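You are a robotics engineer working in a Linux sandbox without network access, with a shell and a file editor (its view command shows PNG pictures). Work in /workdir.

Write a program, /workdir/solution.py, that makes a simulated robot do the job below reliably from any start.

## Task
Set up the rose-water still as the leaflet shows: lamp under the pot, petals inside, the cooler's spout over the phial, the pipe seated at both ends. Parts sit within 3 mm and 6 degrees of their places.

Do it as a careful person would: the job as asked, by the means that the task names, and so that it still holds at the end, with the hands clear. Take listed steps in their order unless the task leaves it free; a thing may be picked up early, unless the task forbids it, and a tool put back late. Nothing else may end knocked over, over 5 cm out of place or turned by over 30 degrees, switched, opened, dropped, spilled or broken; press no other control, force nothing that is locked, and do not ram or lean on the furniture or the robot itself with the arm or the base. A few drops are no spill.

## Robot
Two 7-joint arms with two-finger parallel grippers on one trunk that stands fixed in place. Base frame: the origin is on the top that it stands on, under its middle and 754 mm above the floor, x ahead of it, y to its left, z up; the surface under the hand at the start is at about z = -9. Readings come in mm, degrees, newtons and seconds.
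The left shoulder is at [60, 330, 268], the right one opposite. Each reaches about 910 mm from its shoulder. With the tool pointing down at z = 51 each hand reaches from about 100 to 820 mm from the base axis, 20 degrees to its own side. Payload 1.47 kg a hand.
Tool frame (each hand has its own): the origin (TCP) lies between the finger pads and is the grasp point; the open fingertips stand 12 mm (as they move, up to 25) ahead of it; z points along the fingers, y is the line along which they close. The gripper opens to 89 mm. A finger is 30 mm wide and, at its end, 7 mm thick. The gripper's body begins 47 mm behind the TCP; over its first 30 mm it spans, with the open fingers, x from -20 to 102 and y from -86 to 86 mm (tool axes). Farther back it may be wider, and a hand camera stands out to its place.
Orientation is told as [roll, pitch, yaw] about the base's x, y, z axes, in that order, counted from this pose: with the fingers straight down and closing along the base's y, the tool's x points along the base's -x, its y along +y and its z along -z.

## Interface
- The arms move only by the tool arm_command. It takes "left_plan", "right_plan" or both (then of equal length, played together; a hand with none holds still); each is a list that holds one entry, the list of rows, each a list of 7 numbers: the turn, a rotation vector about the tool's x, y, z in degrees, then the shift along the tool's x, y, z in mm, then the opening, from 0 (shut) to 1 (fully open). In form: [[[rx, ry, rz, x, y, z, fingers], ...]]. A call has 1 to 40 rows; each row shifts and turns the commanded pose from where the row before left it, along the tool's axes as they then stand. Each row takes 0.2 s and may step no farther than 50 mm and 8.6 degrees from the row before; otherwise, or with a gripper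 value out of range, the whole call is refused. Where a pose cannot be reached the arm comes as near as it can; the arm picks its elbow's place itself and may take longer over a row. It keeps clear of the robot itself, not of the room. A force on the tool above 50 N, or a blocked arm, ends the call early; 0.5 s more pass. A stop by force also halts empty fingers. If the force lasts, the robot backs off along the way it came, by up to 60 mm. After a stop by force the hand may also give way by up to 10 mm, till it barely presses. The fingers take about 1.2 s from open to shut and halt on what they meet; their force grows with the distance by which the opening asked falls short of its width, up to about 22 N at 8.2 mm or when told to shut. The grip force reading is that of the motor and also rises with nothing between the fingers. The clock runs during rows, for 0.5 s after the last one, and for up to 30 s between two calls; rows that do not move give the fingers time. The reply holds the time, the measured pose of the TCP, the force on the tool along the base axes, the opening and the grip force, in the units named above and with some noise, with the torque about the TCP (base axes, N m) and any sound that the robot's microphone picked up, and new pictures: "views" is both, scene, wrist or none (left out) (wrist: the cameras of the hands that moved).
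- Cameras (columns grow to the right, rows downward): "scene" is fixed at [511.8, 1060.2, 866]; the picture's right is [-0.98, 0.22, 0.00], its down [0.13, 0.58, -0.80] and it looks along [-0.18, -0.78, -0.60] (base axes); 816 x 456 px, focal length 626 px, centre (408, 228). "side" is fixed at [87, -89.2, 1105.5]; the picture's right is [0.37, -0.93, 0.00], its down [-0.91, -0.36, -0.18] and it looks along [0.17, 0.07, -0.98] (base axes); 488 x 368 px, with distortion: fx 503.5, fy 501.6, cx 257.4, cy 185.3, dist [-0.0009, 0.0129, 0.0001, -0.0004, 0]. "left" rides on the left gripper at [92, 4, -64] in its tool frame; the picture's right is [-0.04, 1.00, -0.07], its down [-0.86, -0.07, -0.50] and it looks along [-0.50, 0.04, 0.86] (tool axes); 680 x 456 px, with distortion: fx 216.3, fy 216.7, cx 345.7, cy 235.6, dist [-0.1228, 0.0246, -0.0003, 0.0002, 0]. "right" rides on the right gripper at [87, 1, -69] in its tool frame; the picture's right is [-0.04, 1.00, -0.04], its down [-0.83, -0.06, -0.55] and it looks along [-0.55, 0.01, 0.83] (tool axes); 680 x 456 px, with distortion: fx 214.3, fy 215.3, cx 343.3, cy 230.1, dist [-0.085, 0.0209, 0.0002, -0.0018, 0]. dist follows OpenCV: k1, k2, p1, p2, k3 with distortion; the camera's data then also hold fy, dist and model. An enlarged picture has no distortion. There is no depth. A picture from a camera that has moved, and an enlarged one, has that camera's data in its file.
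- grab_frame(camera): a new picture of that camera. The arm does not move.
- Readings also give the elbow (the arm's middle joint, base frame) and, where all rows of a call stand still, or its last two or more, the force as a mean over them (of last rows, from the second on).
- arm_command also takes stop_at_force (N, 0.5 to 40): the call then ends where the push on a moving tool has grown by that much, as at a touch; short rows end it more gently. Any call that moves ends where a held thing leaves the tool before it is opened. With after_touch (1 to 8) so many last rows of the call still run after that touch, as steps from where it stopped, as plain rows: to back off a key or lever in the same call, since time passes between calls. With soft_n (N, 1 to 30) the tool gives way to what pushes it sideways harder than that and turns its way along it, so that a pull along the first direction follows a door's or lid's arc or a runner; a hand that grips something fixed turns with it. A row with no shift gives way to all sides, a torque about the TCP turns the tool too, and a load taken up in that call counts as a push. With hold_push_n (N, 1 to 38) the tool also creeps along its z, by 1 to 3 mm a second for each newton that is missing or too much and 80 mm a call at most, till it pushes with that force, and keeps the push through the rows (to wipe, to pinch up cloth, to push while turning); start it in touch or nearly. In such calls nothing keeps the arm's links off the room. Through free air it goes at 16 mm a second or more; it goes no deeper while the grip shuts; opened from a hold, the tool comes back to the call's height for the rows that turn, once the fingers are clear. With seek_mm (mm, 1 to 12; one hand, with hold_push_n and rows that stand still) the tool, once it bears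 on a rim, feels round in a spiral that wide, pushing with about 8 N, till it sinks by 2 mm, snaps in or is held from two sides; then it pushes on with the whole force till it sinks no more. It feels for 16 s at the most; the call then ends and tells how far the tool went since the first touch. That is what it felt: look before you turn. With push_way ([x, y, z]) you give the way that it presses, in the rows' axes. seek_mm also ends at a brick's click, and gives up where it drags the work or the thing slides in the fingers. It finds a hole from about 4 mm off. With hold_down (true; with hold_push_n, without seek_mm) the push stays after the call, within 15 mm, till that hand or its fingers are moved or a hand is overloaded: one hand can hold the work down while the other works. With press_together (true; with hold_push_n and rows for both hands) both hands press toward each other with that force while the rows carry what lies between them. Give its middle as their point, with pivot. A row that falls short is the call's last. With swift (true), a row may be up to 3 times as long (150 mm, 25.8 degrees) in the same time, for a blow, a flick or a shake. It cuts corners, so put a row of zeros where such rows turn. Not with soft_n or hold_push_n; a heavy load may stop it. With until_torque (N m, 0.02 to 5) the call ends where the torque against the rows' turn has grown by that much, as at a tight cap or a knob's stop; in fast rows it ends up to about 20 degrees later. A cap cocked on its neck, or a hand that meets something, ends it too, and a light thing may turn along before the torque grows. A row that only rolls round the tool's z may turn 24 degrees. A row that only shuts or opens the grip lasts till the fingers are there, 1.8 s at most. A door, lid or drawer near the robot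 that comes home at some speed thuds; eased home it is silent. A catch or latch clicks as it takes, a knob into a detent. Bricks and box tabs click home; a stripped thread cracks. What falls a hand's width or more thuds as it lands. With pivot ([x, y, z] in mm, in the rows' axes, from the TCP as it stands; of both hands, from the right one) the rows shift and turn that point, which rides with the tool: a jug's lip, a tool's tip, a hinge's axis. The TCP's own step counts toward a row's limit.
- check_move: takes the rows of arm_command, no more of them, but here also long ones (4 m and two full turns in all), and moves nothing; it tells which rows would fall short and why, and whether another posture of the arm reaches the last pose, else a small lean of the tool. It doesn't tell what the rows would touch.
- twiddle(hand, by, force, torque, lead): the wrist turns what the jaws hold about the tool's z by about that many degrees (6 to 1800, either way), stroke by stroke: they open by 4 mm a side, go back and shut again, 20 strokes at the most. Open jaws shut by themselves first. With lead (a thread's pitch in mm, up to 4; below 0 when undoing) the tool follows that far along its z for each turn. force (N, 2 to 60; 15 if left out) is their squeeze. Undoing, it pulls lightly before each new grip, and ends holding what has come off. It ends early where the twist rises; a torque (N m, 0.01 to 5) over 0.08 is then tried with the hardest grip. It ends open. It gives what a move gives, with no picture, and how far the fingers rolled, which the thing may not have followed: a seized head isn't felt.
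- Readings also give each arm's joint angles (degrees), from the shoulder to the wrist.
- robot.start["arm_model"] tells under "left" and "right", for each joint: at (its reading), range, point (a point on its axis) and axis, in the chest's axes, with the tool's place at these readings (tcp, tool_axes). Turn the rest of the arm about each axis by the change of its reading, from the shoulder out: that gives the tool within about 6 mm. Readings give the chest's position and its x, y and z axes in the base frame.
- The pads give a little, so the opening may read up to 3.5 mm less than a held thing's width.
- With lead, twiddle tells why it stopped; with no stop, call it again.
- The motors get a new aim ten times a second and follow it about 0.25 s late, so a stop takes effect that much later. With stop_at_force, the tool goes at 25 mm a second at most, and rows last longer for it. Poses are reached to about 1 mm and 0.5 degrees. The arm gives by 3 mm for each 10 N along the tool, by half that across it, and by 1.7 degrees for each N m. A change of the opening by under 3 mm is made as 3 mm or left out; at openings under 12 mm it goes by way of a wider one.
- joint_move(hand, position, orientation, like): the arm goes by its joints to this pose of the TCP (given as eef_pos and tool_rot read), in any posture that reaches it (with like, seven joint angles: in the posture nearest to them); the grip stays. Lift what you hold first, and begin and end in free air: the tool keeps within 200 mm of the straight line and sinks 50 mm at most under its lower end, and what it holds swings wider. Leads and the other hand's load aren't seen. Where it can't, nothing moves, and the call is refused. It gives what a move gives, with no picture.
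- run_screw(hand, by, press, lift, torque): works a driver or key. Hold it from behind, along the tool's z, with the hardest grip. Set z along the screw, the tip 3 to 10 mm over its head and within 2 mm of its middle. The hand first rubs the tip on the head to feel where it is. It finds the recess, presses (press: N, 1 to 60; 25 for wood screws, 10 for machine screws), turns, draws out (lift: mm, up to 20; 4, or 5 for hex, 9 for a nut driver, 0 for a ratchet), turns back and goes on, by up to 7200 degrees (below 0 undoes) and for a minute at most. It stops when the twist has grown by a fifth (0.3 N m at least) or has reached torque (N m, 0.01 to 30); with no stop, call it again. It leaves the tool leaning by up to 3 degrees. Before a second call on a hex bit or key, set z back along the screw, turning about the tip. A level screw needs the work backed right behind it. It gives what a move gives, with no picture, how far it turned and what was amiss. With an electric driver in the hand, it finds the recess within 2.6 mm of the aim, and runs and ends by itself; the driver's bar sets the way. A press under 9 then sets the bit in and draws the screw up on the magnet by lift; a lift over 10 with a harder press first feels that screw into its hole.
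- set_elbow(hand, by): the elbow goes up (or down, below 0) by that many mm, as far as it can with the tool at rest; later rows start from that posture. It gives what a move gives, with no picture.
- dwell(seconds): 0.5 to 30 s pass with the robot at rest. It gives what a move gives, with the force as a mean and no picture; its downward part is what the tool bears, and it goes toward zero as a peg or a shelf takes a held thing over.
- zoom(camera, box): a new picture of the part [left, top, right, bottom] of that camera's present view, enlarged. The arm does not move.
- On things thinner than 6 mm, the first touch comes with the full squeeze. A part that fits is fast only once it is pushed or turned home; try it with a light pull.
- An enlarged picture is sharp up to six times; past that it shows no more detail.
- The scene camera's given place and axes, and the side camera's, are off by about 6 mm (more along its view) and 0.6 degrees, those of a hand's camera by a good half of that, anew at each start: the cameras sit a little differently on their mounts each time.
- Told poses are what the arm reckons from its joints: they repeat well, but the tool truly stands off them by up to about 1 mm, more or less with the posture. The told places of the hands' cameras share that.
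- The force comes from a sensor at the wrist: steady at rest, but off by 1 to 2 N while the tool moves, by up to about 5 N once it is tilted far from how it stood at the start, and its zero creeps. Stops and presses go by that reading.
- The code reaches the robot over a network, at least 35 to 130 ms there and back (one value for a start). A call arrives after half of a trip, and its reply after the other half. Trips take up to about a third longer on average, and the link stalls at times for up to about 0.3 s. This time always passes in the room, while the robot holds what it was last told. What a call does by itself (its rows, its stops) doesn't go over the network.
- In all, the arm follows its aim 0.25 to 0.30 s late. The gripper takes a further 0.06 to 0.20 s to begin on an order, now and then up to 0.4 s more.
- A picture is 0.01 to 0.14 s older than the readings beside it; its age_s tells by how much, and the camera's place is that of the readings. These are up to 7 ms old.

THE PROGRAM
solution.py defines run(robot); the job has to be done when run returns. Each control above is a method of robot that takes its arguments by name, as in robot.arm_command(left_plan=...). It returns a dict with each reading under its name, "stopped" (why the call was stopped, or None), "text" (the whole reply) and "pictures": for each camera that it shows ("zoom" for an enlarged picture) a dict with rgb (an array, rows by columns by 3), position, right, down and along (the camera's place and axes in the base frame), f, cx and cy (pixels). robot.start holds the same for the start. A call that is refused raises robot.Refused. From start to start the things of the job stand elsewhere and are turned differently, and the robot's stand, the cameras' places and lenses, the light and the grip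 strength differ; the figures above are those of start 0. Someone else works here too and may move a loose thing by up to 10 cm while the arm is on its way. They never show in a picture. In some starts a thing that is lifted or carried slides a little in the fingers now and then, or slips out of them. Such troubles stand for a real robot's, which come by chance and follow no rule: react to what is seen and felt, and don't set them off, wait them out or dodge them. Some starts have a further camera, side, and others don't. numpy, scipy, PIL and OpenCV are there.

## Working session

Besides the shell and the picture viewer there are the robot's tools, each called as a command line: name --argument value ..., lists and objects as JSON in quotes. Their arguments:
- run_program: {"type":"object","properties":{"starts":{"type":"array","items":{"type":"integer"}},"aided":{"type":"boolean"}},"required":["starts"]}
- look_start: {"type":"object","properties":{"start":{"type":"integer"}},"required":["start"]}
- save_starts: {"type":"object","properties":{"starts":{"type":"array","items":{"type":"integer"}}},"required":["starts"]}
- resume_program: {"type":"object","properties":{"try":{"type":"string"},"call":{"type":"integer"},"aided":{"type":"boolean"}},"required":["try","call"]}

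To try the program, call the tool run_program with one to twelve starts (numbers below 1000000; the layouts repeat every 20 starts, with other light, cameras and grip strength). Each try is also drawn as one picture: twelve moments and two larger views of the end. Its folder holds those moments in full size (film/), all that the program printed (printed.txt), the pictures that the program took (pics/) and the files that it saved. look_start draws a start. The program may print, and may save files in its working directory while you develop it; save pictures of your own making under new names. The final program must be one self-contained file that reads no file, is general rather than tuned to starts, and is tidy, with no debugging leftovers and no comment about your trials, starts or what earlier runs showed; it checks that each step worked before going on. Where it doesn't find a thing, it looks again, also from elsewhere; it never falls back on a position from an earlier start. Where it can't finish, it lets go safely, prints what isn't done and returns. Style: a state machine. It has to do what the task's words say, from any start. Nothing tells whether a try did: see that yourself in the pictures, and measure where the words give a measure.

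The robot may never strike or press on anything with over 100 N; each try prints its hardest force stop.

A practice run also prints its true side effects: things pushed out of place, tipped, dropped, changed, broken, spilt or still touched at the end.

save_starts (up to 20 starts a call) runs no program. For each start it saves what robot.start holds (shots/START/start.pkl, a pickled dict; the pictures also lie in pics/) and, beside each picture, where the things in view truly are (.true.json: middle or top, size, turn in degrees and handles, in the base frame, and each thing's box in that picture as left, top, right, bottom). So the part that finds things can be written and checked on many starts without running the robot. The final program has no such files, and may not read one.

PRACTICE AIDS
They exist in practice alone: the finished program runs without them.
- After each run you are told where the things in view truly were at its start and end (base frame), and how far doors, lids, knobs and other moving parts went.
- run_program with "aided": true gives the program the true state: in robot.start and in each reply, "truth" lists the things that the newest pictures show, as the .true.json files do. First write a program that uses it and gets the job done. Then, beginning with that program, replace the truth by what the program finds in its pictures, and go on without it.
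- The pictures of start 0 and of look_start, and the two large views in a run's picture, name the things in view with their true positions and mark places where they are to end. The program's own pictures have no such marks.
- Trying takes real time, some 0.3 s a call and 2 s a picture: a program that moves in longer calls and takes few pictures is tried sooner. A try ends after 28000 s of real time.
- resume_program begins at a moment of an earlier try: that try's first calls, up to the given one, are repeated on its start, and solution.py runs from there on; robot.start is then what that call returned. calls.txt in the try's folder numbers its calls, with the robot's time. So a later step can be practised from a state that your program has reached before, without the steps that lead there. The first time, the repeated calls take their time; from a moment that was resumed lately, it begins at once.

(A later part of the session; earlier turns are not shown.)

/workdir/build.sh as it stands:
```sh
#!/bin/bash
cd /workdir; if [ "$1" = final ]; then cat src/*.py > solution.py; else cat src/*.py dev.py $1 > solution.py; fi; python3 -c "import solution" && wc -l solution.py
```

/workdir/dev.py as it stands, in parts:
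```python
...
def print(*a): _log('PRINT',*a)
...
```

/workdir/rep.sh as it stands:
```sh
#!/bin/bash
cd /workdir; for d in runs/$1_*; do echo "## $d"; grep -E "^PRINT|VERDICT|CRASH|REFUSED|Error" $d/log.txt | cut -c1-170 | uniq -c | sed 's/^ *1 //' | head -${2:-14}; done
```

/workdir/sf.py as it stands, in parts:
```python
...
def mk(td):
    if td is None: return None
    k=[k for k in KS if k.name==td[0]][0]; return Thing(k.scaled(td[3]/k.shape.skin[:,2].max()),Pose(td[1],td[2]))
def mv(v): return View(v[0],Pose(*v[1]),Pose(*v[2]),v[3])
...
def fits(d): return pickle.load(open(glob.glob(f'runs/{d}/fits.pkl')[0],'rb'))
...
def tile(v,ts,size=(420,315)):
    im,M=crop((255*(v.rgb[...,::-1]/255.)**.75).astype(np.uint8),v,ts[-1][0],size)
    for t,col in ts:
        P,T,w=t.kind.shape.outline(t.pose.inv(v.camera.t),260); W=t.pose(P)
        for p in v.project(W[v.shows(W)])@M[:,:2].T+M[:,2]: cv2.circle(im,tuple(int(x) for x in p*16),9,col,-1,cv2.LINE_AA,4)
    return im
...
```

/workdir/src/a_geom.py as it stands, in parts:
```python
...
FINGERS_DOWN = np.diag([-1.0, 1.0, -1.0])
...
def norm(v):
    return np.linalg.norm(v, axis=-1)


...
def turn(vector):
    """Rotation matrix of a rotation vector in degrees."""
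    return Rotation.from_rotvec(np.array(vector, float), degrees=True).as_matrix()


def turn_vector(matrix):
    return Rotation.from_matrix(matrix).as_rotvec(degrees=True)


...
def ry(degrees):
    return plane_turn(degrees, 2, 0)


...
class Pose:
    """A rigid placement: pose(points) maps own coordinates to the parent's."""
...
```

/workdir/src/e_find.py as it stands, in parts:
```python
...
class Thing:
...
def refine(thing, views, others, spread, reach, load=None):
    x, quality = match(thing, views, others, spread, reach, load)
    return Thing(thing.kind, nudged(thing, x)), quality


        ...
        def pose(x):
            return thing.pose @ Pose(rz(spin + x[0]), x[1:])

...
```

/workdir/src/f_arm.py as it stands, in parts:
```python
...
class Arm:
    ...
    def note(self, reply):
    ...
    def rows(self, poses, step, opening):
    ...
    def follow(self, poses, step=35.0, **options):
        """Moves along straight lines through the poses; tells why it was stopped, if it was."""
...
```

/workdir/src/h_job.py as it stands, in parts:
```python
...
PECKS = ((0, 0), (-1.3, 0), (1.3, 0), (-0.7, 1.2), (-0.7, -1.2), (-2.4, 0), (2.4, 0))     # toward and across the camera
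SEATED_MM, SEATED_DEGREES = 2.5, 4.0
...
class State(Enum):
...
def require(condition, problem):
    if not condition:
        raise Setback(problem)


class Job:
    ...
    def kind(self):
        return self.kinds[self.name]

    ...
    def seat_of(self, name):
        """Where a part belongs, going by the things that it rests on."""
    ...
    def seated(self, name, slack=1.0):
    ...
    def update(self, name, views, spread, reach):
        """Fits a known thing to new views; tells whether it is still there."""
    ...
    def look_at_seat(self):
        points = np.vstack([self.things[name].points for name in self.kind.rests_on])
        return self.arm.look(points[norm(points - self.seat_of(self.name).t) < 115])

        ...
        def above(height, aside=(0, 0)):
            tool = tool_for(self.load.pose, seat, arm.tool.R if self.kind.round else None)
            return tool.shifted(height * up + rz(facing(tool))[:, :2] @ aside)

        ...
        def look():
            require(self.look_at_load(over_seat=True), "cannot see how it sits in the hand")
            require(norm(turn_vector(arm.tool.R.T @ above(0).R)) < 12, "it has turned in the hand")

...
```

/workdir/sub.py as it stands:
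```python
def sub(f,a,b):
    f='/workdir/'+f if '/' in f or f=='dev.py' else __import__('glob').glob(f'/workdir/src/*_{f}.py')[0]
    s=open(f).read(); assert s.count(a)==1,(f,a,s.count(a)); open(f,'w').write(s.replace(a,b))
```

```bash
cd /workdir && ./rep.sh 016; for d in runs/016_*; do grep "^==" $d/log.txt | awk '{printf "%s ", substr($2,1,3)} END {print $NF}'; done; awk '/== CHECK cooler/{c++} c>=1' runs/016_start75/log.txt | grep -v "swing\|follow" | cut -c1-200
```

```text
## runs/016_start62
PRINT The still is set up.
VERDICT lamp:1.0/0 phial:1.1/0 pot:0.6/1 basket:1.2/1 dome:0.6/1 cooler:0.5/0 pipe:0.6/0 OK t=532.6
## runs/016_start72
PRINT The still is set up.
VERDICT lamp:1.0/0 phial:0.9/0 pot:0.9/1 basket:0.8/1 dome:1.7/1 cooler:0.4/0 pipe:0.9/0 OK t=461.2
## runs/016_start74
PRINT pot: the move was stopped in row 5 (left hand): the held thing left the tool; the commanded pose is now the measured one
PRINT pot: it has left the hand
PRINT The still is set up.
VERDICT lamp:1.1/0 phial:0.8/0 pot:0.9/0 basket:0.9/0 dome:1.3/0 cooler:1.2/1 pipe:0.4/0 OK t=544.0
## runs/016_start75
PRINT The still is set up.
VERDICT lamp:1.0/0 phial:1.1/0 pot:0.8/1 basket:2.4/1 dome:2.9/1 cooler:0.7/1 pipe:2.2/1 OK t=502.2
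PRE SUR CHO LOC APP GRA CAR SEA CHE CHO LOC APP GRA CAR SEA CHE CHO LOC APP GRA CAR SEA CHE CHO LOC APP GRA CAR SEA CHE CHO LOC APP GRA CAR SEA CHE CHO LOC APP GRA CAR SEA CHE LOC CHO LOC APP GRA CAR SEA CHE CHO INS FIN real=682
PRE SUR CHO LOC APP GRA CAR SEA CHE CHO LOC APP GRA CAR SEA CHE CHO LOC APP GRA CAR SEA CHE CHO LOC APP GRA CAR SEA CHE CHO LOC APP GRA CAR SEA CHE CHO LOC APP GRA CAR SEA CHE LOC CHO LOC APP GRA CAR SEA CHE CHO INS FIN real=624
PRE SUR CHO LOC APP GRA CAR SEA CHE CHO LOC APP GRA CAR SEA CHE CHO LOC APP GRA CAR REC REC INS CHO LOC APP GRA CAR SEA CHE CHO LOC APP GRA CAR SEA CHE CHO LOC APP GRA CAR SEA CHE CHO LOC APP GRA CAR SEA CHE LOC CHO LOC APP GRA CAR SEA CHE CHO INS FIN real=704
PRE SUR CHO LOC APP GRA CAR SEA CHE CHO LOC APP GRA CAR SEA CHE CHO LOC APP GRA CAR SEA CHE CHO LOC APP GRA CAR SEA CHE CHO LOC APP GRA CAR SEA CHE CHO LOC APP GRA CAR SEA CHE LOC CHO LOC APP GRA CAR SEA CHE CHO INS FIN real=666
== CHECK cooler t=420.0 real=570
  fit#99 cooler 1 q 0.87 dx [-0.33  0.09  0.25  0.29  0.36  0.29]  at [321.71  82.49  77.69] tilt 0.6 yaw -13.8
  seated cooler True [0.07 0.08 0.15] tilt 0.5 [0.12 0.5  0.36]
== LOCATE cooler t=420.0 real=571
  fit#100 cooler 2 q 0.92 dx [ 0.82 -2.16  0.06 -0.39 -0.44 -0.74] [ 0.   -0.44 -1.24  0.53] at [322.95  80.17  77.62] tilt 0.3 yaw -14.6
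  fit#101 cooler 2 q 0.91 dx [-0.01 -0.23 -0.   -0.02  0.02 -0.78] [ 0.   -0.43 -1.27  0.56] at [322.92  80.13  77.63] tilt 0.3 yaw -14.6
  seated cooler True [ 1.33 -1.62  0.09] tilt 0.2 [-0.18 -0.01 -0.35]
  fit#102 stand 2 q 0.83 dx [ 0.71 -1.45  0.66 -0.03  0.   -0.06] [ 0.   -0.21 -0.17  0.28] at [276.6   92.26  -6.34] tilt 0.1 yaw -14.3
  seated cooler True [ 0.29 -0.4  -0.57] tilt 0.1 [-0.15 -0.   -0.3 ]
== CHOOSE cooler t=429.3 real=581
== LOCATE pipe t=429.3 real=581
  fit#103 pipe 2 q 0.90 dx [ 2.71 -0.34  3.87 -1.59 -5.14 -0.59] [ 0.    0.67  0.06 -0.33] at [ 412.48 -262.13    1.77] tilt 0.2 yaw -85.3
  fit#104 pipe 1 q 0.75 dx [-0.8   1.19  0.48 -1.24  2.47  0.58]  at [ 410.29 -261.66    2.29] tilt 3.0 yaw -84.7
== APPROACH pipe t=438.1 real=591
== GRASP pipe t=444.2 real=596
  fit#105 pipe 1 q 0.94 dx [ 1.4   0.03 -1.1  -0.15 -0.21 -0.05]  at [ 414.   -262.19    0.67] tilt 0.2 yaw -85.3
  fit#106 pipe 1 q 0.96 dx [ 1.41  0.23 -0.2   0.42 -0.19 -0.04]  at [ 414.   -261.67    1.57] tilt 0.4 yaw -85.3
  fit#107 pipe 1 q 0.94 dx [ 0.01  1.43 -0.12 -0.26 -0.5   0.07]  at [ 414.29 -260.39    1.45] tilt 0.5 yaw -85.2
== CARRY pipe t=454.6 real=609
  fit#108 dome 3 q 0.90 dx [ 2.72 -0.45 -0.22 -0.16 -0.25 -0.  ] [ 0.   -0.07  0.19  0.04  0.07  0.1  -0.03] at [200.66 114.26 137.48] tilt 1.1 
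  fit#109 cooler 3 q 0.83 dx [ 1.66  1.76  0.17  0.17  0.14 -0.22] [ 0.   -0.07 -0.   -0.06  0.05  0.03  0.03] at [324.44  82.13  77.84] tilt 0.3 yaw -14.8
== SEAT pipe t=469.0 real=629
  fit#110 dome 1 q 0.80 dx [-2.96 -3.81  1.03  0.    0.    0.  ]  at [197.7  110.45 138.51] tilt 1.1 
  fit#111 cooler 1 q 0.76 dx [-2.03 -3.99 -0.13  0.    0.    0.  ]  at [322.42  78.14  77.7 ] tilt 0.3 yaw -14.8
  fit#112 pipe 2 q 0.63 dx [-2.28 -0.21 -0.66 -0.01 -0.53  0.19] [0. 0. 0. 0.] at [ 9.51 -0.97 68.88] tilt 170.8 yaw -179.6
  fit#113 pipe 2 q 0.65 dx [-2.66 -0.29 -1.39  0.06 -2.56  0.27] [0. 0. 0. 0.] at [ 8.03 -1.09 68.26] tilt 172.8 yaw -179.5
  fit#114 pipe 2 q 0.64 dx [-3.74 -0.6  -7.16  1.08 -2.87  0.1 ] [0. 0. 0. 0.] at [ 8.15 -2.   70.38] tilt 173.0 yaw -179.5
  fit#115 pipe 2 q 0.54 dx [-4.56  1.75 -5.59  1.19 -5.16 -1.66] [0. 0. 0. 0.] at [ 7.45  0.17 79.9 ] tilt 175.1 yaw 178.7
  fit#116 pipe 2 q 0.45 dx [-2.11  0.42  0.47  2.02  2.24 -1.18] [0. 0. 0. 0.] at [15.25 -1.67 93.42] tilt 167.7 yaw 179.4
  fit#117 dome 1 q 0.82 dx [-2.97 -4.02  0.98  0.    0.    0.  ]  at [197.69 110.24 138.46] tilt 1.1 
  fit#118 cooler 1 q 0.75 dx [-2.02 -3.92 -0.08  0.    0.    0.  ]  at [322.42  78.2   77.76] tilt 0.3 yaw -14.8
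  fit#119 pipe 2 q 0.65 dx [-0.37 -0.06 -0.52  0.06 -1.57 -0.01] [0. 0. 0. 0.] at [ 8.29 -1.07 68.45] tilt 172.3 yaw -179.6
  fit#120 pipe 2 q 0.70 dx [-0.66 -0.06 -1.58  0.05 -2.97  0.01] [0. 0. 0. 0.] at [ 7.24 -1.07 67.45] tilt 173.7 yaw -179.6
  fit#121 pipe 2 q 0.54 dx [-1.4   0.01 -3.27  0.53  0.87 -0.16] [0. 0. 0. 0.] at [ 9.94 -1.31 73.44] tilt 169.9 yaw -179.7
  fit#122 pipe 2 q 0.56 dx [-2.57  1.41 -0.08  1.97 -3.47 -1.67] [0. 0. 0. 0.] at [ 7.78 -0.79 84.72] tilt 173.7 yaw 179.0
  fit#123 pipe 2 q 0.50 dx [ 0.01  1.02 -0.31  1.43 -3.31 -1.29] [0. 0. 0. 0.] at [11.81 -0.92 92.38] tilt 173.8 yaw 179.3
  TRUTH swan-neck pipe [414.0, -261.0, 37.0] -> [261.0, 100.0, 212.0] yaw -15.0 tilt 0 size [138.0, 10.0, 68.0]
== CHECK pipe t=483.0 real=652
  fit#124 pipe 1 q 0.93 dx [0.45 1.   1.07 0.53 0.41 0.45]  at [262.42  99.63 177.23] tilt 0.6 yaw -14.5
  seated pipe True [ 0.    0.59 -0.41] tilt 0.8 [0.48 0.61 0.26]
== CHOOSE pipe t=483.0 real=653
== INSPECT stand t=483.0 real=653
  fit#125 stand 2 q 0.81 dx [-0.18 -0.45 -0.19 -0.03 -0.03  0.04] [ 0.   -0.75 -0.43  0.1 ] at [276.45  91.79  -6.53] tilt 0.2 yaw -14.2
  fit#126 phial 2 q 0.87 dx [ 0.41 -2.07  0.93 -0.57 -0.48  0.  ] [ 0.    0.01 -0.43  0.03] at [380.53  65.71  12.5 ] tilt 0.5 
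  fit#127 pot 2 q 0.83 dx [-0.18 -2.8   0.06 -0.63 -0.23  0.03] [ 0.   -1.62 -1.53  0.43] at [198.21 110.59  50.89] tilt 1.4 
  fit#128 dome 2 q 0.72 dx [-1.92 -1.25  1.18 -0.85  0.37  0.01] [ 0.   -0.81 -0.58  0.24] at [198.53 112.53 138.67] tilt 1.8 
  fit#129 cooler 2 q 0.88 dx [-2.11 -1.54 -0.11 -0.33 -0.08 -0.53] [ 0.   -0.67 -0.91  0.2 ] at [322.41  80.41  77.71] tilt 0.4 yaw -15.3
  fit#130 pipe 2 q 0.85 dx [-1.38 -1.38 -0.14 -1.04  0.26  0.16] [ 0.   -0.16 -0.38  0.32] at [260.9   97.66 177.1 ] tilt 0.7 yaw -14.3
  seated pipe True [ 0.37  0.41 -1.07] tilt 0.6 [-0.6   0.02  0.5 ]
  seated cooler True [-0.12  0.32 -0.33] tilt 0.3 [-0.29  0.06 -1.08]
  seated dome True [0.2  1.21 0.37] tilt 0.5 
  seated pot True [-0.4  -0.26 -0.1 ] tilt 1.3 
  seated phial True [0.77 0.41 0.99] tilt 0.4 
== FINISH stand t=496.4 real=666
PRINT The still is set up.
VERDICT lamp:1.0/0 phial:1.1/0 pot:0.8/1 basket:2.4/1 dome:2.9/1 cooler:0.7/1 pipe:2.2/1 OK t=502.2
```

View /workdir/runs/016_start75/film.png

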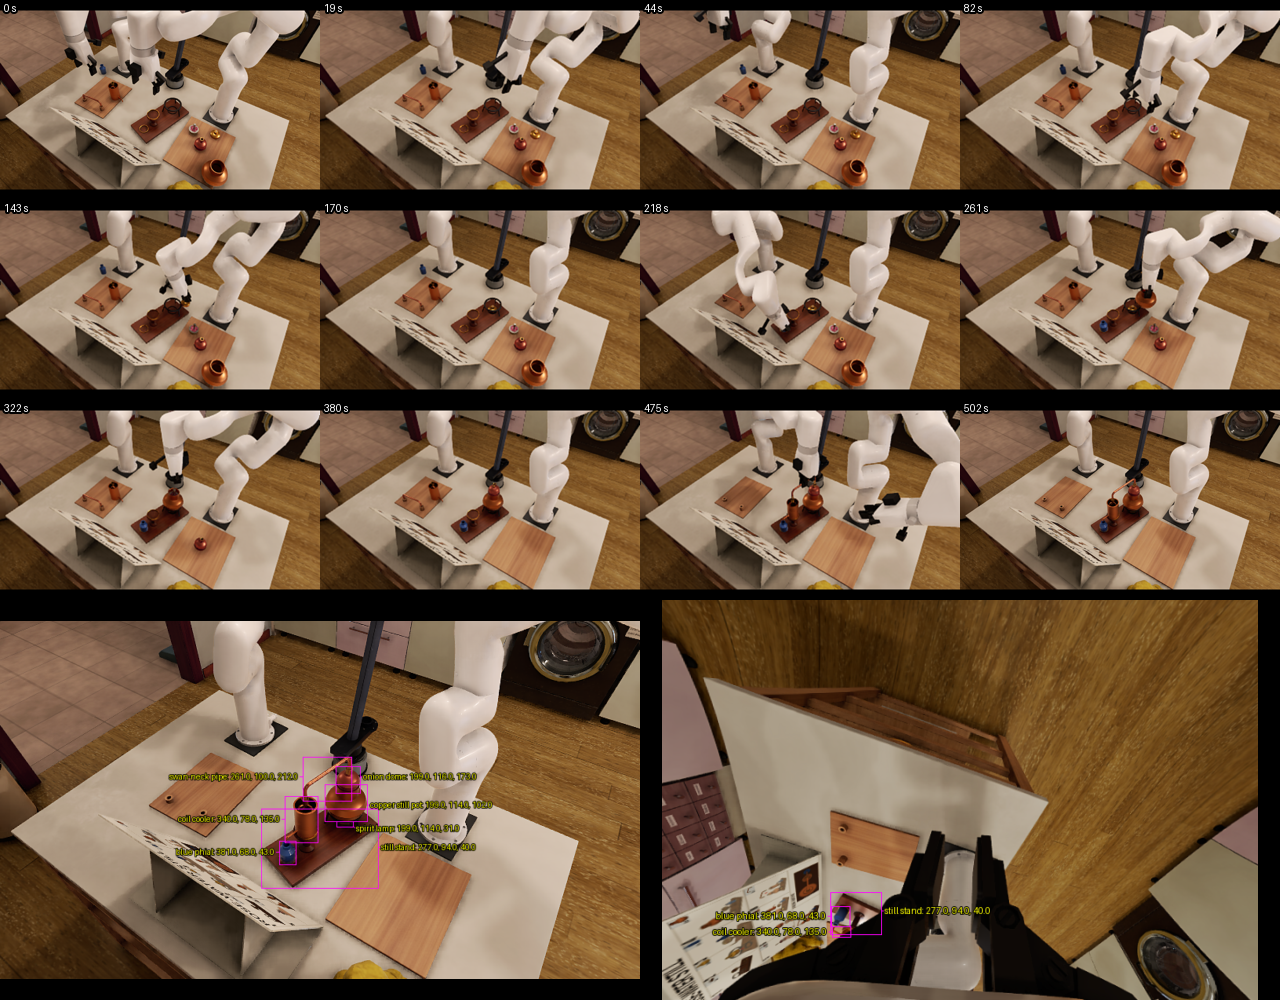

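```bash
cd /workdir && for s in 62 72 74 75; do echo $s; awk '/== SEAT pot/{c=1} /== CHOOSE/{c=0} c>=1' runs/016_start$s/log.txt | cut -c1-135; grep "seated pot" runs/016_start$s/log.txt | tail -1; done; python3 sf.py 016_start75 117 120 118
```

```text
62
== SEAT pot t=304.9 real=392
  fit#54 pot 1 q 0.91 dx [ 0.92  0.08 -0.44 -0.12  0.42  0.  ]  at [ 0.57  0.16 93.29] tilt 179.6 
  fit#55 pot 1 q 0.91 dx [ 0.94  0.09 -0.46 -0.12  0.43  0.  ]  at [ 0.6   0.17 93.28] tilt 179.6 
  follow l 2 -> [356.9 -28.1 167.5] err [-0.28 -0.37  0.76] 0.3d w 53.5 F [-0.2 -0.1 -3. ] 
  fit#56 pot 1 q 0.92 dx [ 0.04 -0.   -0.07  0.    0.01 -0.  ]  at [ 0.62  0.16 93.23] tilt 179.6 
  fit#57 pot 1 q 0.92 dx [ 0.04 -0.   -0.07  0.    0.01 -0.  ]  at [ 0.62  0.16 93.22] tilt 179.6 
  follow l 1 -> [357.1 -26.6 162.3] err [-0.06  1.12 -0.37] 0.3d w 53.5 F [ 0.  -0.1 -2.7] 
  follow l 1 -> [357.4 -28.7 159. ] err [ 0.24 -0.98  0.33] 0.3d w 53.5 F [ 0.  -0.2 -2.8] 
  follow l 1 -> [356.8 -28.3 146.3] err [-0.35 -0.55  8.88] 0.3d w 53.5 F [-0.1  0.1 -3.1] stopped in row 12 (left hand): the force on 
  follow l 2 -> [356.8 -28.4 146.3] err [ 0.  -0.1  0. ] 0.5d w 61.9 F [-0.2  0.1 -0.2] 
  TRUTH copper still pot [308.0, 490.0, 49.0] -> [357.0, -27.0, 102.0] yaw -74.0 tilt 2 size [105.0, 103.0, 98.0]
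  follow l 1 -> [357.  -28.5 166.6] err [ 0.3  -0.01  0.3 ] 0.0d w 61.9 F [ 0.2 -0.1  0.1] 
  follow l 1 -> [356.7 -28.9 211.4] err [-0.07 -0.19 -0.2 ] 0.0d w 61.9 F [-0.1 -0.1 -0.3] 
== CHECK pot t=316.3 real=408
  fit#58 pot 1 q 0.96 dx [-0.4   1.1  -2.26 -1.65 -1.39 -0.01]  at [358.24 -28.71  50.86] tilt 2.5 
  seated pot True [ 0.32 -0.53 -0.38] tilt 2.4 
  seated pot True [-1.04  0.99 -0.76] tilt 0.6 
72
== SEAT pot t=239.7 real=342
  fit#54 pot 1 q 0.92 dx [ 0.2  -0.16  0.59  0.22  0.27 -0.01]  at [ 0.63  0.01 92.75] tilt 179.3 
  fit#55 pot 1 q 0.92 dx [ 0.2  -0.16  0.6   0.22  0.28 -0.01]  at [ 0.64  0.01 92.76] tilt 179.3 
  follow l 2 -> [257.2  38.4 168.8] err [ 0.1  -0.43  0.15] 0.1d w 53.2 F [-0.2  0.  -2.5] 
  fit#56 pot 1 q 0.93 dx [-0.01 -0.01  0.04  0.02  0.02 -0.  ]  at [ 0.63 -0.01 92.79] tilt 179.3 
  fit#57 pot 1 q 0.93 dx [-0.01 -0.01  0.04  0.02  0.02 -0.  ]  at [ 0.63 -0.01 92.79] tilt 179.3 
  follow l 1 -> [256.8  38.9 164.6] err [-0.31  0.09 -0.09] 0.1d w 53.2 F [-0.1  0.1 -2.2] 
  follow l 1 -> [257.9  39.5 160.8] err [0.79 0.69 0.11] 0.3d w 53.2 F [-0.2  0.2 -2.1] 
  follow l 1 -> [256.   38.7 147.5] err [-1.09 -0.12  7.85] 0.3d w 53.2 F [-0.1 -0.1 -2.2] stopped in row 12 (left hand): the force on 
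  follow l 2 -> [256.2  38.5 147.5] err [ 0.2 -0.2  0. ] 0.0d w 62.4 F [0.  0.  0.4] 
  TRUTH copper still pot [368.0, 361.0, 55.0] -> [257.0, 39.0, 103.0] yaw 68.0 tilt 1 size [103.0, 101.0, 96.0]
  follow l 1 -> [256.8  38.3 167.3] err [ 0.66 -0.16 -0.2 ] 0.4d w 62.4 F [-0.1  0.4  0.2] 
  follow l 1 -> [256.5  38.4 212.7] err [-0.43  0.02  0.4 ] 0.1d w 62.4 F [-0.1 -0.2  0.2] 
== CHECK pot t=250.5 real=357
  fit#58 pot 1 q 0.94 dx [ 0.47  0.78 -0.88 -1.    0.66 -0.  ]  at [256.15  39.05  53.84] tilt 1.0 
  seated pot True [-0.55 -0.22 -0.03] tilt 1.0 
  seated pot True [ 0.18 -0.21 -0.04] tilt 0.9 
74
== SEAT pot t=305.6 real=409
  fit#66 pot 1 q 0.93 dx [ 0.25 -0.15  4.01  0.15  0.42  0.  ]  at [ 0.62 -0.64 97.04] tilt 179.5 
  fit#67 pot 1 q 0.93 dx [ 0.22 -0.15  4.07  0.14  0.44 -0.  ]  at [ 0.6  -0.62 97.1 ] tilt 179.5 
  follow l 2 -> [237.8   4.9 173.6] err [0.15 0.35 0.66] 0.1d w 53.0 F [-0.4  0.1 -2.6] 
  fit#68 pot 1 q 0.94 dx [0.02 0.   0.04 0.01 0.01 0.  ]  at [ 0.64 -0.65 97.08] tilt 179.5 
  fit#69 pot 1 q 0.94 dx [0.02 0.   0.04 0.01 0.01 0.  ]  at [ 0.64 -0.65 97.08] tilt 179.5 
  follow l 1 -> [237.3   4.6 168.7] err [-0.36  0.04 -0.28] 0.3d w 53.0 F [-0.3  0.  -2.3] 
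  follow l 1 -> [237.2   4.9 164.9] err [-0.46  0.34 -0.08] 0.1d w 53.0 F [-0.2  0.  -2.1] 
  follow l 1 -> [237.3   4.9 151.5] err [-0.36  0.33  7.68] 0.1d w 53.0 F [-0.3  0.  -2. ] stopped in row 12 (left hand): the force on 
  follow l 2 -> [238.    4.  151.8] err [ 0.7 -0.9  0.3] 0.3d w 61.9 F [-0.4  0.1  0.6] 
  TRUTH copper still pot [334.0, 452.0, 56.0] -> [238.0, 4.0, 104.0] yaw 12.0 tilt 0 size [104.0, 102.0, 97.0]
  follow l 1 -> [237.4   4.3 172. ] err [-0.66  0.27  0.2 ] 0.1d w 61.9 F [-0.2 -0.1  0.7] 
  follow l 1 -> [237.7   4.7 217.2] err [0.23 0.37 0.2 ] 0.0d w 61.9 F [-0.1  0.2  0.4] 
== CHECK pot t=317.1 real=425
  fit#70 pot 1 q 0.97 dx [-0.54  1.36 -0.97  0.14  0.1  -0.01]  at [237.78   5.33  53.74] tilt 0.2 
  seated pot True [0.69 0.1  0.01] tilt 0.1 
  seated pot True [-0.01 -0.2   0.06] tilt 0.9 
75
== SEAT pot t=262.9 real=368
  fit#52 pot 1 q 0.91 dx [ 0.25 -0.16  3.79  0.23 -0.03  0.  ]  at [ 0.06 -0.65 97.84] tilt 179.5 
  fit#53 pot 1 q 0.90 dx [ 0.22 -0.15  3.84  0.24 -0.02  0.  ]  at [ 0.03 -0.65 97.89] tilt 179.5 
  follow l 2 -> [198.5 114.5 171.9] err [ 0.22 -0.28  0.56] 0.1d w 54.4 F [ 0.4 -0.2 -2.8] 
  fit#54 pot 1 q 0.93 dx [-0.03 -0.01  0.09  0.01  0.02  0.  ]  at [ 0.04 -0.68 97.93] tilt 179.5 
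  fit#55 pot 1 q 0.93 dx [-0.03 -0.01  0.09  0.01  0.02  0.  ]  at [ 0.04 -0.68 97.93] tilt 179.5 
  follow l 1 -> [198.5 115.  167.8] err [0.2  0.26 0.37] 0.1d w 54.4 F [-0.3 -0.1 -3.2] 
  follow l 1 -> [197.5 115.2 162.8] err [-0.8   0.46 -0.63] 0.0d w 54.4 F [ 0.  -0.1 -3. ] 
  follow l 1 -> [198.3 114.5 150. ] err [ 0.01 -0.21  7.98] 0.0d w 54.4 F [ 0.  -0.5 -2.9] stopped in row 11 (left hand): the force on 
  follow l 2 -> [197.7 113.6 149.9] err [-0.6 -0.9 -0.1] 0.0d w 64.1 F [-0.3  0.1 -0.6] 
  TRUTH copper still pot [388.0, 444.0, 53.0] -> [199.0, 114.0, 102.0] yaw -135.0 tilt 1 size [106.0, 104.0, 99.0]
  follow l 1 -> [198.4 114.7 170.1] err [0.55 1.   0.2 ] 0.0d w 64.1 F [ 0.2  0.2 -0.2] 
  follow l 1 -> [198.1 114.6 214.9] err [-0.63 -0.31 -0.2 ] 0.2d w 64.1 F [ 0.2 -0.1  0. ] 
== CHECK pot t=274.6 real=386
  fit#56 pot 1 q 0.96 dx [ 0.51  1.5  -1.11 -0.96 -0.43 -0.  ]  at [198.64 113.85  50.87] tilt 1.1 
  seated pot True [-0.2   0.38 -0.24] tilt 1.0 
  seated pot True [-0.4  -0.26 -0.1 ] tilt 1.3 
```

View /workdir/w/m.png

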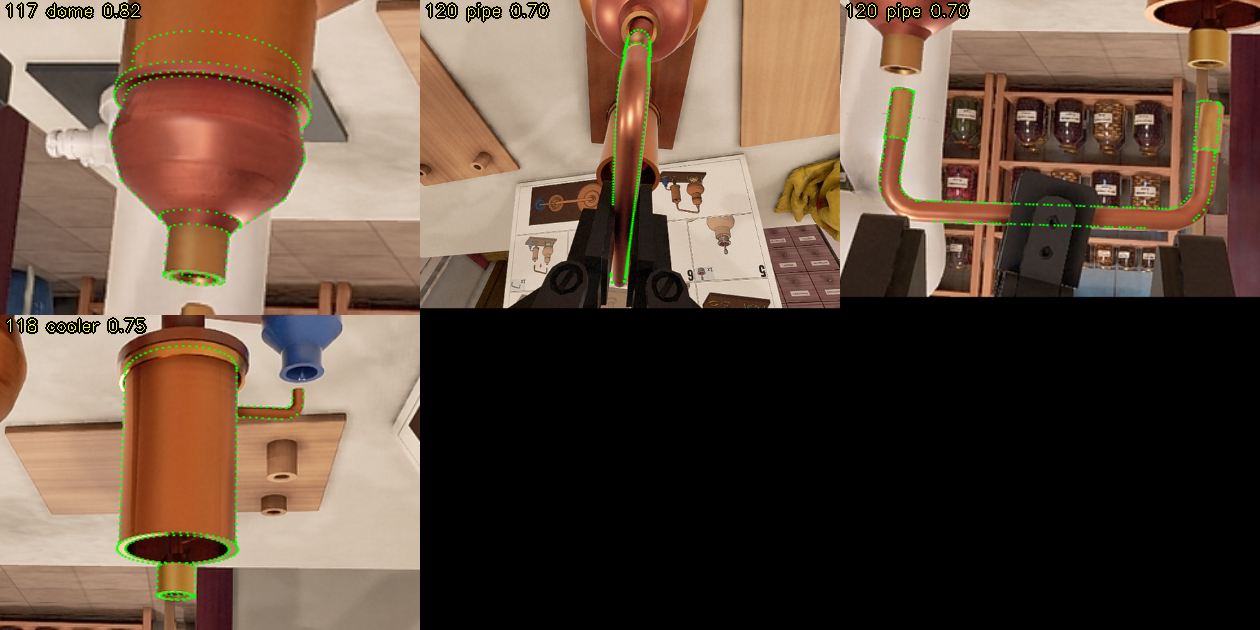

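```bash
cd /workdir && cat > w/errs.py <<'E'
import glob,re,sys,numpy as np
np.set_printoptions(precision=2,suppress=True,linewidth=200)
A=[]
for d in sorted(sum((glob.glob(f'runs/{a}*') for a in sys.argv[1:]),[])):
    L=open(d+'/log.txt').read().split('== SEAT')[1:]
    for b in L:
        b=b.split('\n==')[0]
        e=[np.array(m.split(),float) for m in re.findall(r'err \[(.*?)\]',b)]
        if len(e)==7: A.append(e)
A=np.array(A); print(A.shape); print('std',A.std(0).T)
B=np.concatenate([A[:,:,0],A[:,:,1]]); print(np.corrcoef(B.T))
E
python3 w/errs.py 012 013 016; cat > w/tp.py <<'E'
import sys; sys.path.insert(0,'/workdir')
from sf import *
ims=[];L=[]
for d in ('016_start62','016_start72','016_start74','016_start75'):
    F=fits(d); f=[f for f in F if f[0][0]=='pipe' and len(f[2])==2 and norm(f[2][0][2][1])<1e-6 and f[6]==14][-1]
    t=mk(f[1]); vs=[mv(v) for v in f[2]]
    for v in vs: v.most_drift=0
    a,qa=refine(t,vs[:1],[],(1,.4,1,.6,1,1.5),4); b,qb=refine(t,vs[1:],[],(1,.1,1,.1,1,.1),4); c,qc=refine(t,vs,[],(1,1.5,1,2,1,2),5)
    print(d,round(f[7],2),t.pose.t,'own',round(qa,2),a.pose.t-t.pose.t,'look',round(qb,2),b.pose.t-t.pose.t,'free',round(qc,2),c.pose.t-t.pose.t,turn_vector(c.pose.R@t.pose.R.T))
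    ims+=[tile(vs[0],[(t,(0,255,0))],(640,480))[:,200:440]]; L.append(d)
cv2.imwrite('w/m.png',cv2.resize(np.hstack(ims),None,fx=1.4,fy=1.4))
E
OMP_NUM_THREADS=1 python3 w/tp.py
```

```text
(67, 7, 3)
std [[0.4  0.32 0.41 0.41 0.23 0.39 0.38]
 [0.52 0.33 0.44 0.53 0.28 0.46 0.38]
 [0.44 0.41 0.38 0.85 0.08 0.26 4.92]]
[[ 1.   -0.25  0.04 -0.14 -0.01  0.15  0.14]
 [-0.25  1.   -0.47 -0.1  -0.01 -0.   -0.07]
 [ 0.04 -0.47  1.    0.06 -0.   -0.1  -0.07]
 [-0.14 -0.1   0.06  1.   -0.27 -0.29 -0.16]
 [-0.01 -0.01 -0.   -0.27  1.   -0.23 -0.05]
 [ 0.15 -0.   -0.1  -0.29 -0.23  1.   -0.36]
 [ 0.14 -0.07 -0.07 -0.16 -0.05 -0.36  1.  ]]
016_start62 0.74 [-0.39 -0.67 67.24] own 0.91 [ 0.21 -0.   -0.67] look 0.65 [-0.   -0.01  0.01] free 0.74 [-0.06 -1.69  0.  ] [ 1.92 -0.02  0.11]
016_start72 0.76 [-1.65 -0.31 67.02] own 0.97 [ 0.56 -0.14 -0.45] look 0.62 [-0.02  0.02  0.  ] free 0.74 [ 0.29  0.41 -0.11] [ 0.52 -0.02 -0.77]
016_start74 0.75 [ 0.37  0.49 67.77] own 0.88 [ 0.16 -0.   -0.22] look 0.65 [-0.02  0.01 -0.  ] free 0.75 [ 0.03  0.2  -0.  ] [-0.23 -0.01 -0.03]
016_start75 0.7 [ 7.24 -1.07 67.45] own 0.92 [ 0.54 -0.1  -0.05] look 0.54 [0.   0.   0.07] free 0.71 [-0.11  0.88 -0.05] [-0.49 -0.17 -0.43]
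```

View /workdir/w/m.png

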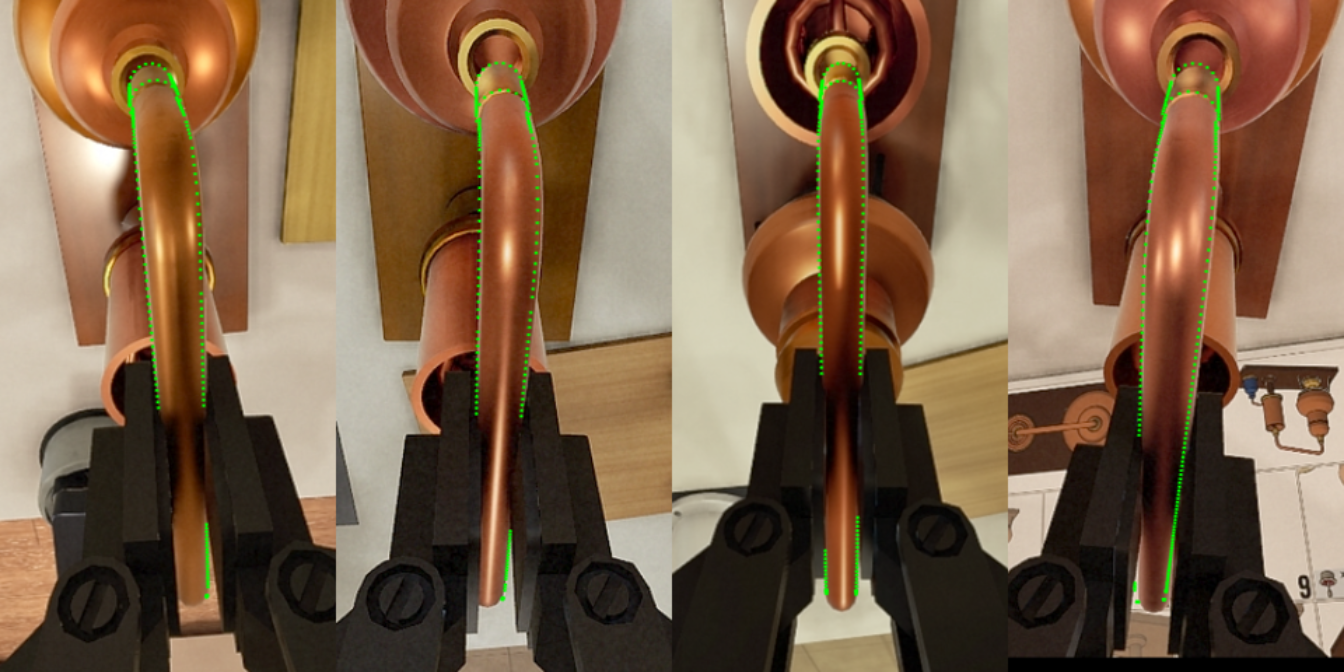

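```bash
cd /workdir && grep -h VERDICT runs/012*/log.txt runs/013_start7[35]/log.txt; grep -h "seated dome" runs/016*/log.txt | grep True; python3 - <<'E'
from sub import sub
sub('arm','''        self.opening = self.width
''','''        self.opening = self.width
''')
sub('arm','''    def note(self, reply):
        def reading(key):''','''    def note(self, reply, goal=None):
        """Takes in a reply. Rows count from the commanded pose, round which the measured one wanders."""
        def reading(key):''')
sub('arm','''        self.tool = Pose(turned @ FINGERS_DOWN, reading("eef_pos"))
        self.joints, self.width, self.force = reading("joint angles"), float(reading("width")), reading("force")
''','''        self.tool = self.commanded = Pose(turned @ FINGERS_DOWN, reading("eef_pos"))
        self.joints, self.width, self.force = reading("joint angles"), float(reading("width")), reading("force")
        if goal and not reply["stopped"]:
            miss = goal.inv @ self.tool
            if norm(miss.t) < 3 and norm(turn_vector(miss.R)) < 1.5:
                self.commanded = goal @ Pose(turn(0.35 * turn_vector(miss.R)), 0.35 * miss.t)
''')
sub('arm','rows, here = [], self.tool','rows, here = [], self.commanded')
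sub('arm','''            stopped = self.note(self.robot.arm_command(**{self.name + "_plan": [rows[first:first + 40]]}, **options))
''','''            plan = {f"{self.name}_plan": [rows[first:first + 40]]}
            stopped = self.note(self.robot.arm_command(**plan, **options), poses[-1])
''')
sub('arm','self.follow([self.tool] * 2)','self.follow([self.commanded] * 2)')
sub('parts','''    covered_by: str = ""
''','''    covered_by: str = ""
    askew: float = 4.0        # by how many degrees it may be off when seated
''')
sub('parts','''lying=ry([36, 73, 112]), covered_by="dome"),''','''lying=ry([36, 73, 112]), covered_by="dome", askew=2.0),''')
sub('job','SEATED_MM, SEATED_DEGREES = 2.5, 4.0','SEATED_MM = 2.5')
sub('job','''        return norm(off(middle) - middle) < slack * SEATED_MM and angle < slack * SEATED_DEGREES''',
'''        return norm(off(middle) - middle) < SEATED_MM + slack and angle < thing.kind.askew + 3 * slack''')
sub('job','def seated(self, name, slack=1.0):','def seated(self, name, slack=0.0):')
sub('job','slack=1.3','slack=0.5')
sub('job','slack=4','slack=6')
sub('job','''        if self.seated(self.name):
            self.placed.add(self.name)
            return State.CHOOSE
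        require(''','''        if self.seated(self.name):
            self.placed.add(self.name)
            return State.CHOOSE
        require(''')
sub('job','''        for aside in PECKS:
            look()
''','''        for aside in PECKS:
            look()
            if not self.kind.flat and self.update(self.kind.rests_on[0], [self.look_at_seat(60)], (0.6, 0.6, 0.2), 3):
                seat = self.seat_of(self.name)
''')
sub('job','''    def look_at_seat(self):''','''    def look_at_seat(self, radius=115):''')
sub('job','self.seat_of(self.name).t) < 115])','self.seat_of(self.name).t) < radius])')
sub('job','arm.follow([above(-7, aside)], step=1.5, stop_at_force=5)','arm.follow([above(-7, aside)], step=1.5, stop_at_force=self.kind.push)')
sub('parts','''    askew: float''','''    push: float = 5.0         # the force with which it is set into its seat
    askew: float''')
sub('parts','covered_by="dome", askew=2.0','covered_by="dome", push=3.0, askew=2.0')
E
./build.sh
```

```text
VERDICT lamp:0.7/0 phial:1.1/0 pot:0.3/1 basket:0.9/1 dome:1.8/1 cooler:1.4/2 pipe:1.0/1 OK t=913.3
VERDICT lamp:1.4/0 phial:1.5/0 pot:1.1/0 basket:1.5/0 dome:1.3/0 cooler:1.2/1 pipe:1.2/0 OK t=925.5
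VERDICT lamp:1.2/0 phial:0.6/0 pot:1.0/1 basket:1.8/1 dome:2.0/1 cooler:0.9/0 pipe:1.6/0 OK t=514.7
  seated dome True [ 0.79 -0.23 -0.79] tilt 0.1 
  seated dome True [ 0.17 -0.34  0.38] tilt 0.5 
  seated dome True [ 1.12 -0.43 -0.06] tilt 0.1 
  seated dome True [ 0.73 -0.22 -0.41] tilt 0.0 
  seated dome True [ 0.32  0.28 -0.13] tilt 0.4 
  seated dome True [-0.99 -0.07 -0.11] tilt 0.9 
  seated dome True [ 0.16 -0.09 -0.55] tilt 0.1 
  seated dome True [0.2  1.21 0.37] tilt 0.5 
1757 solution.py
```

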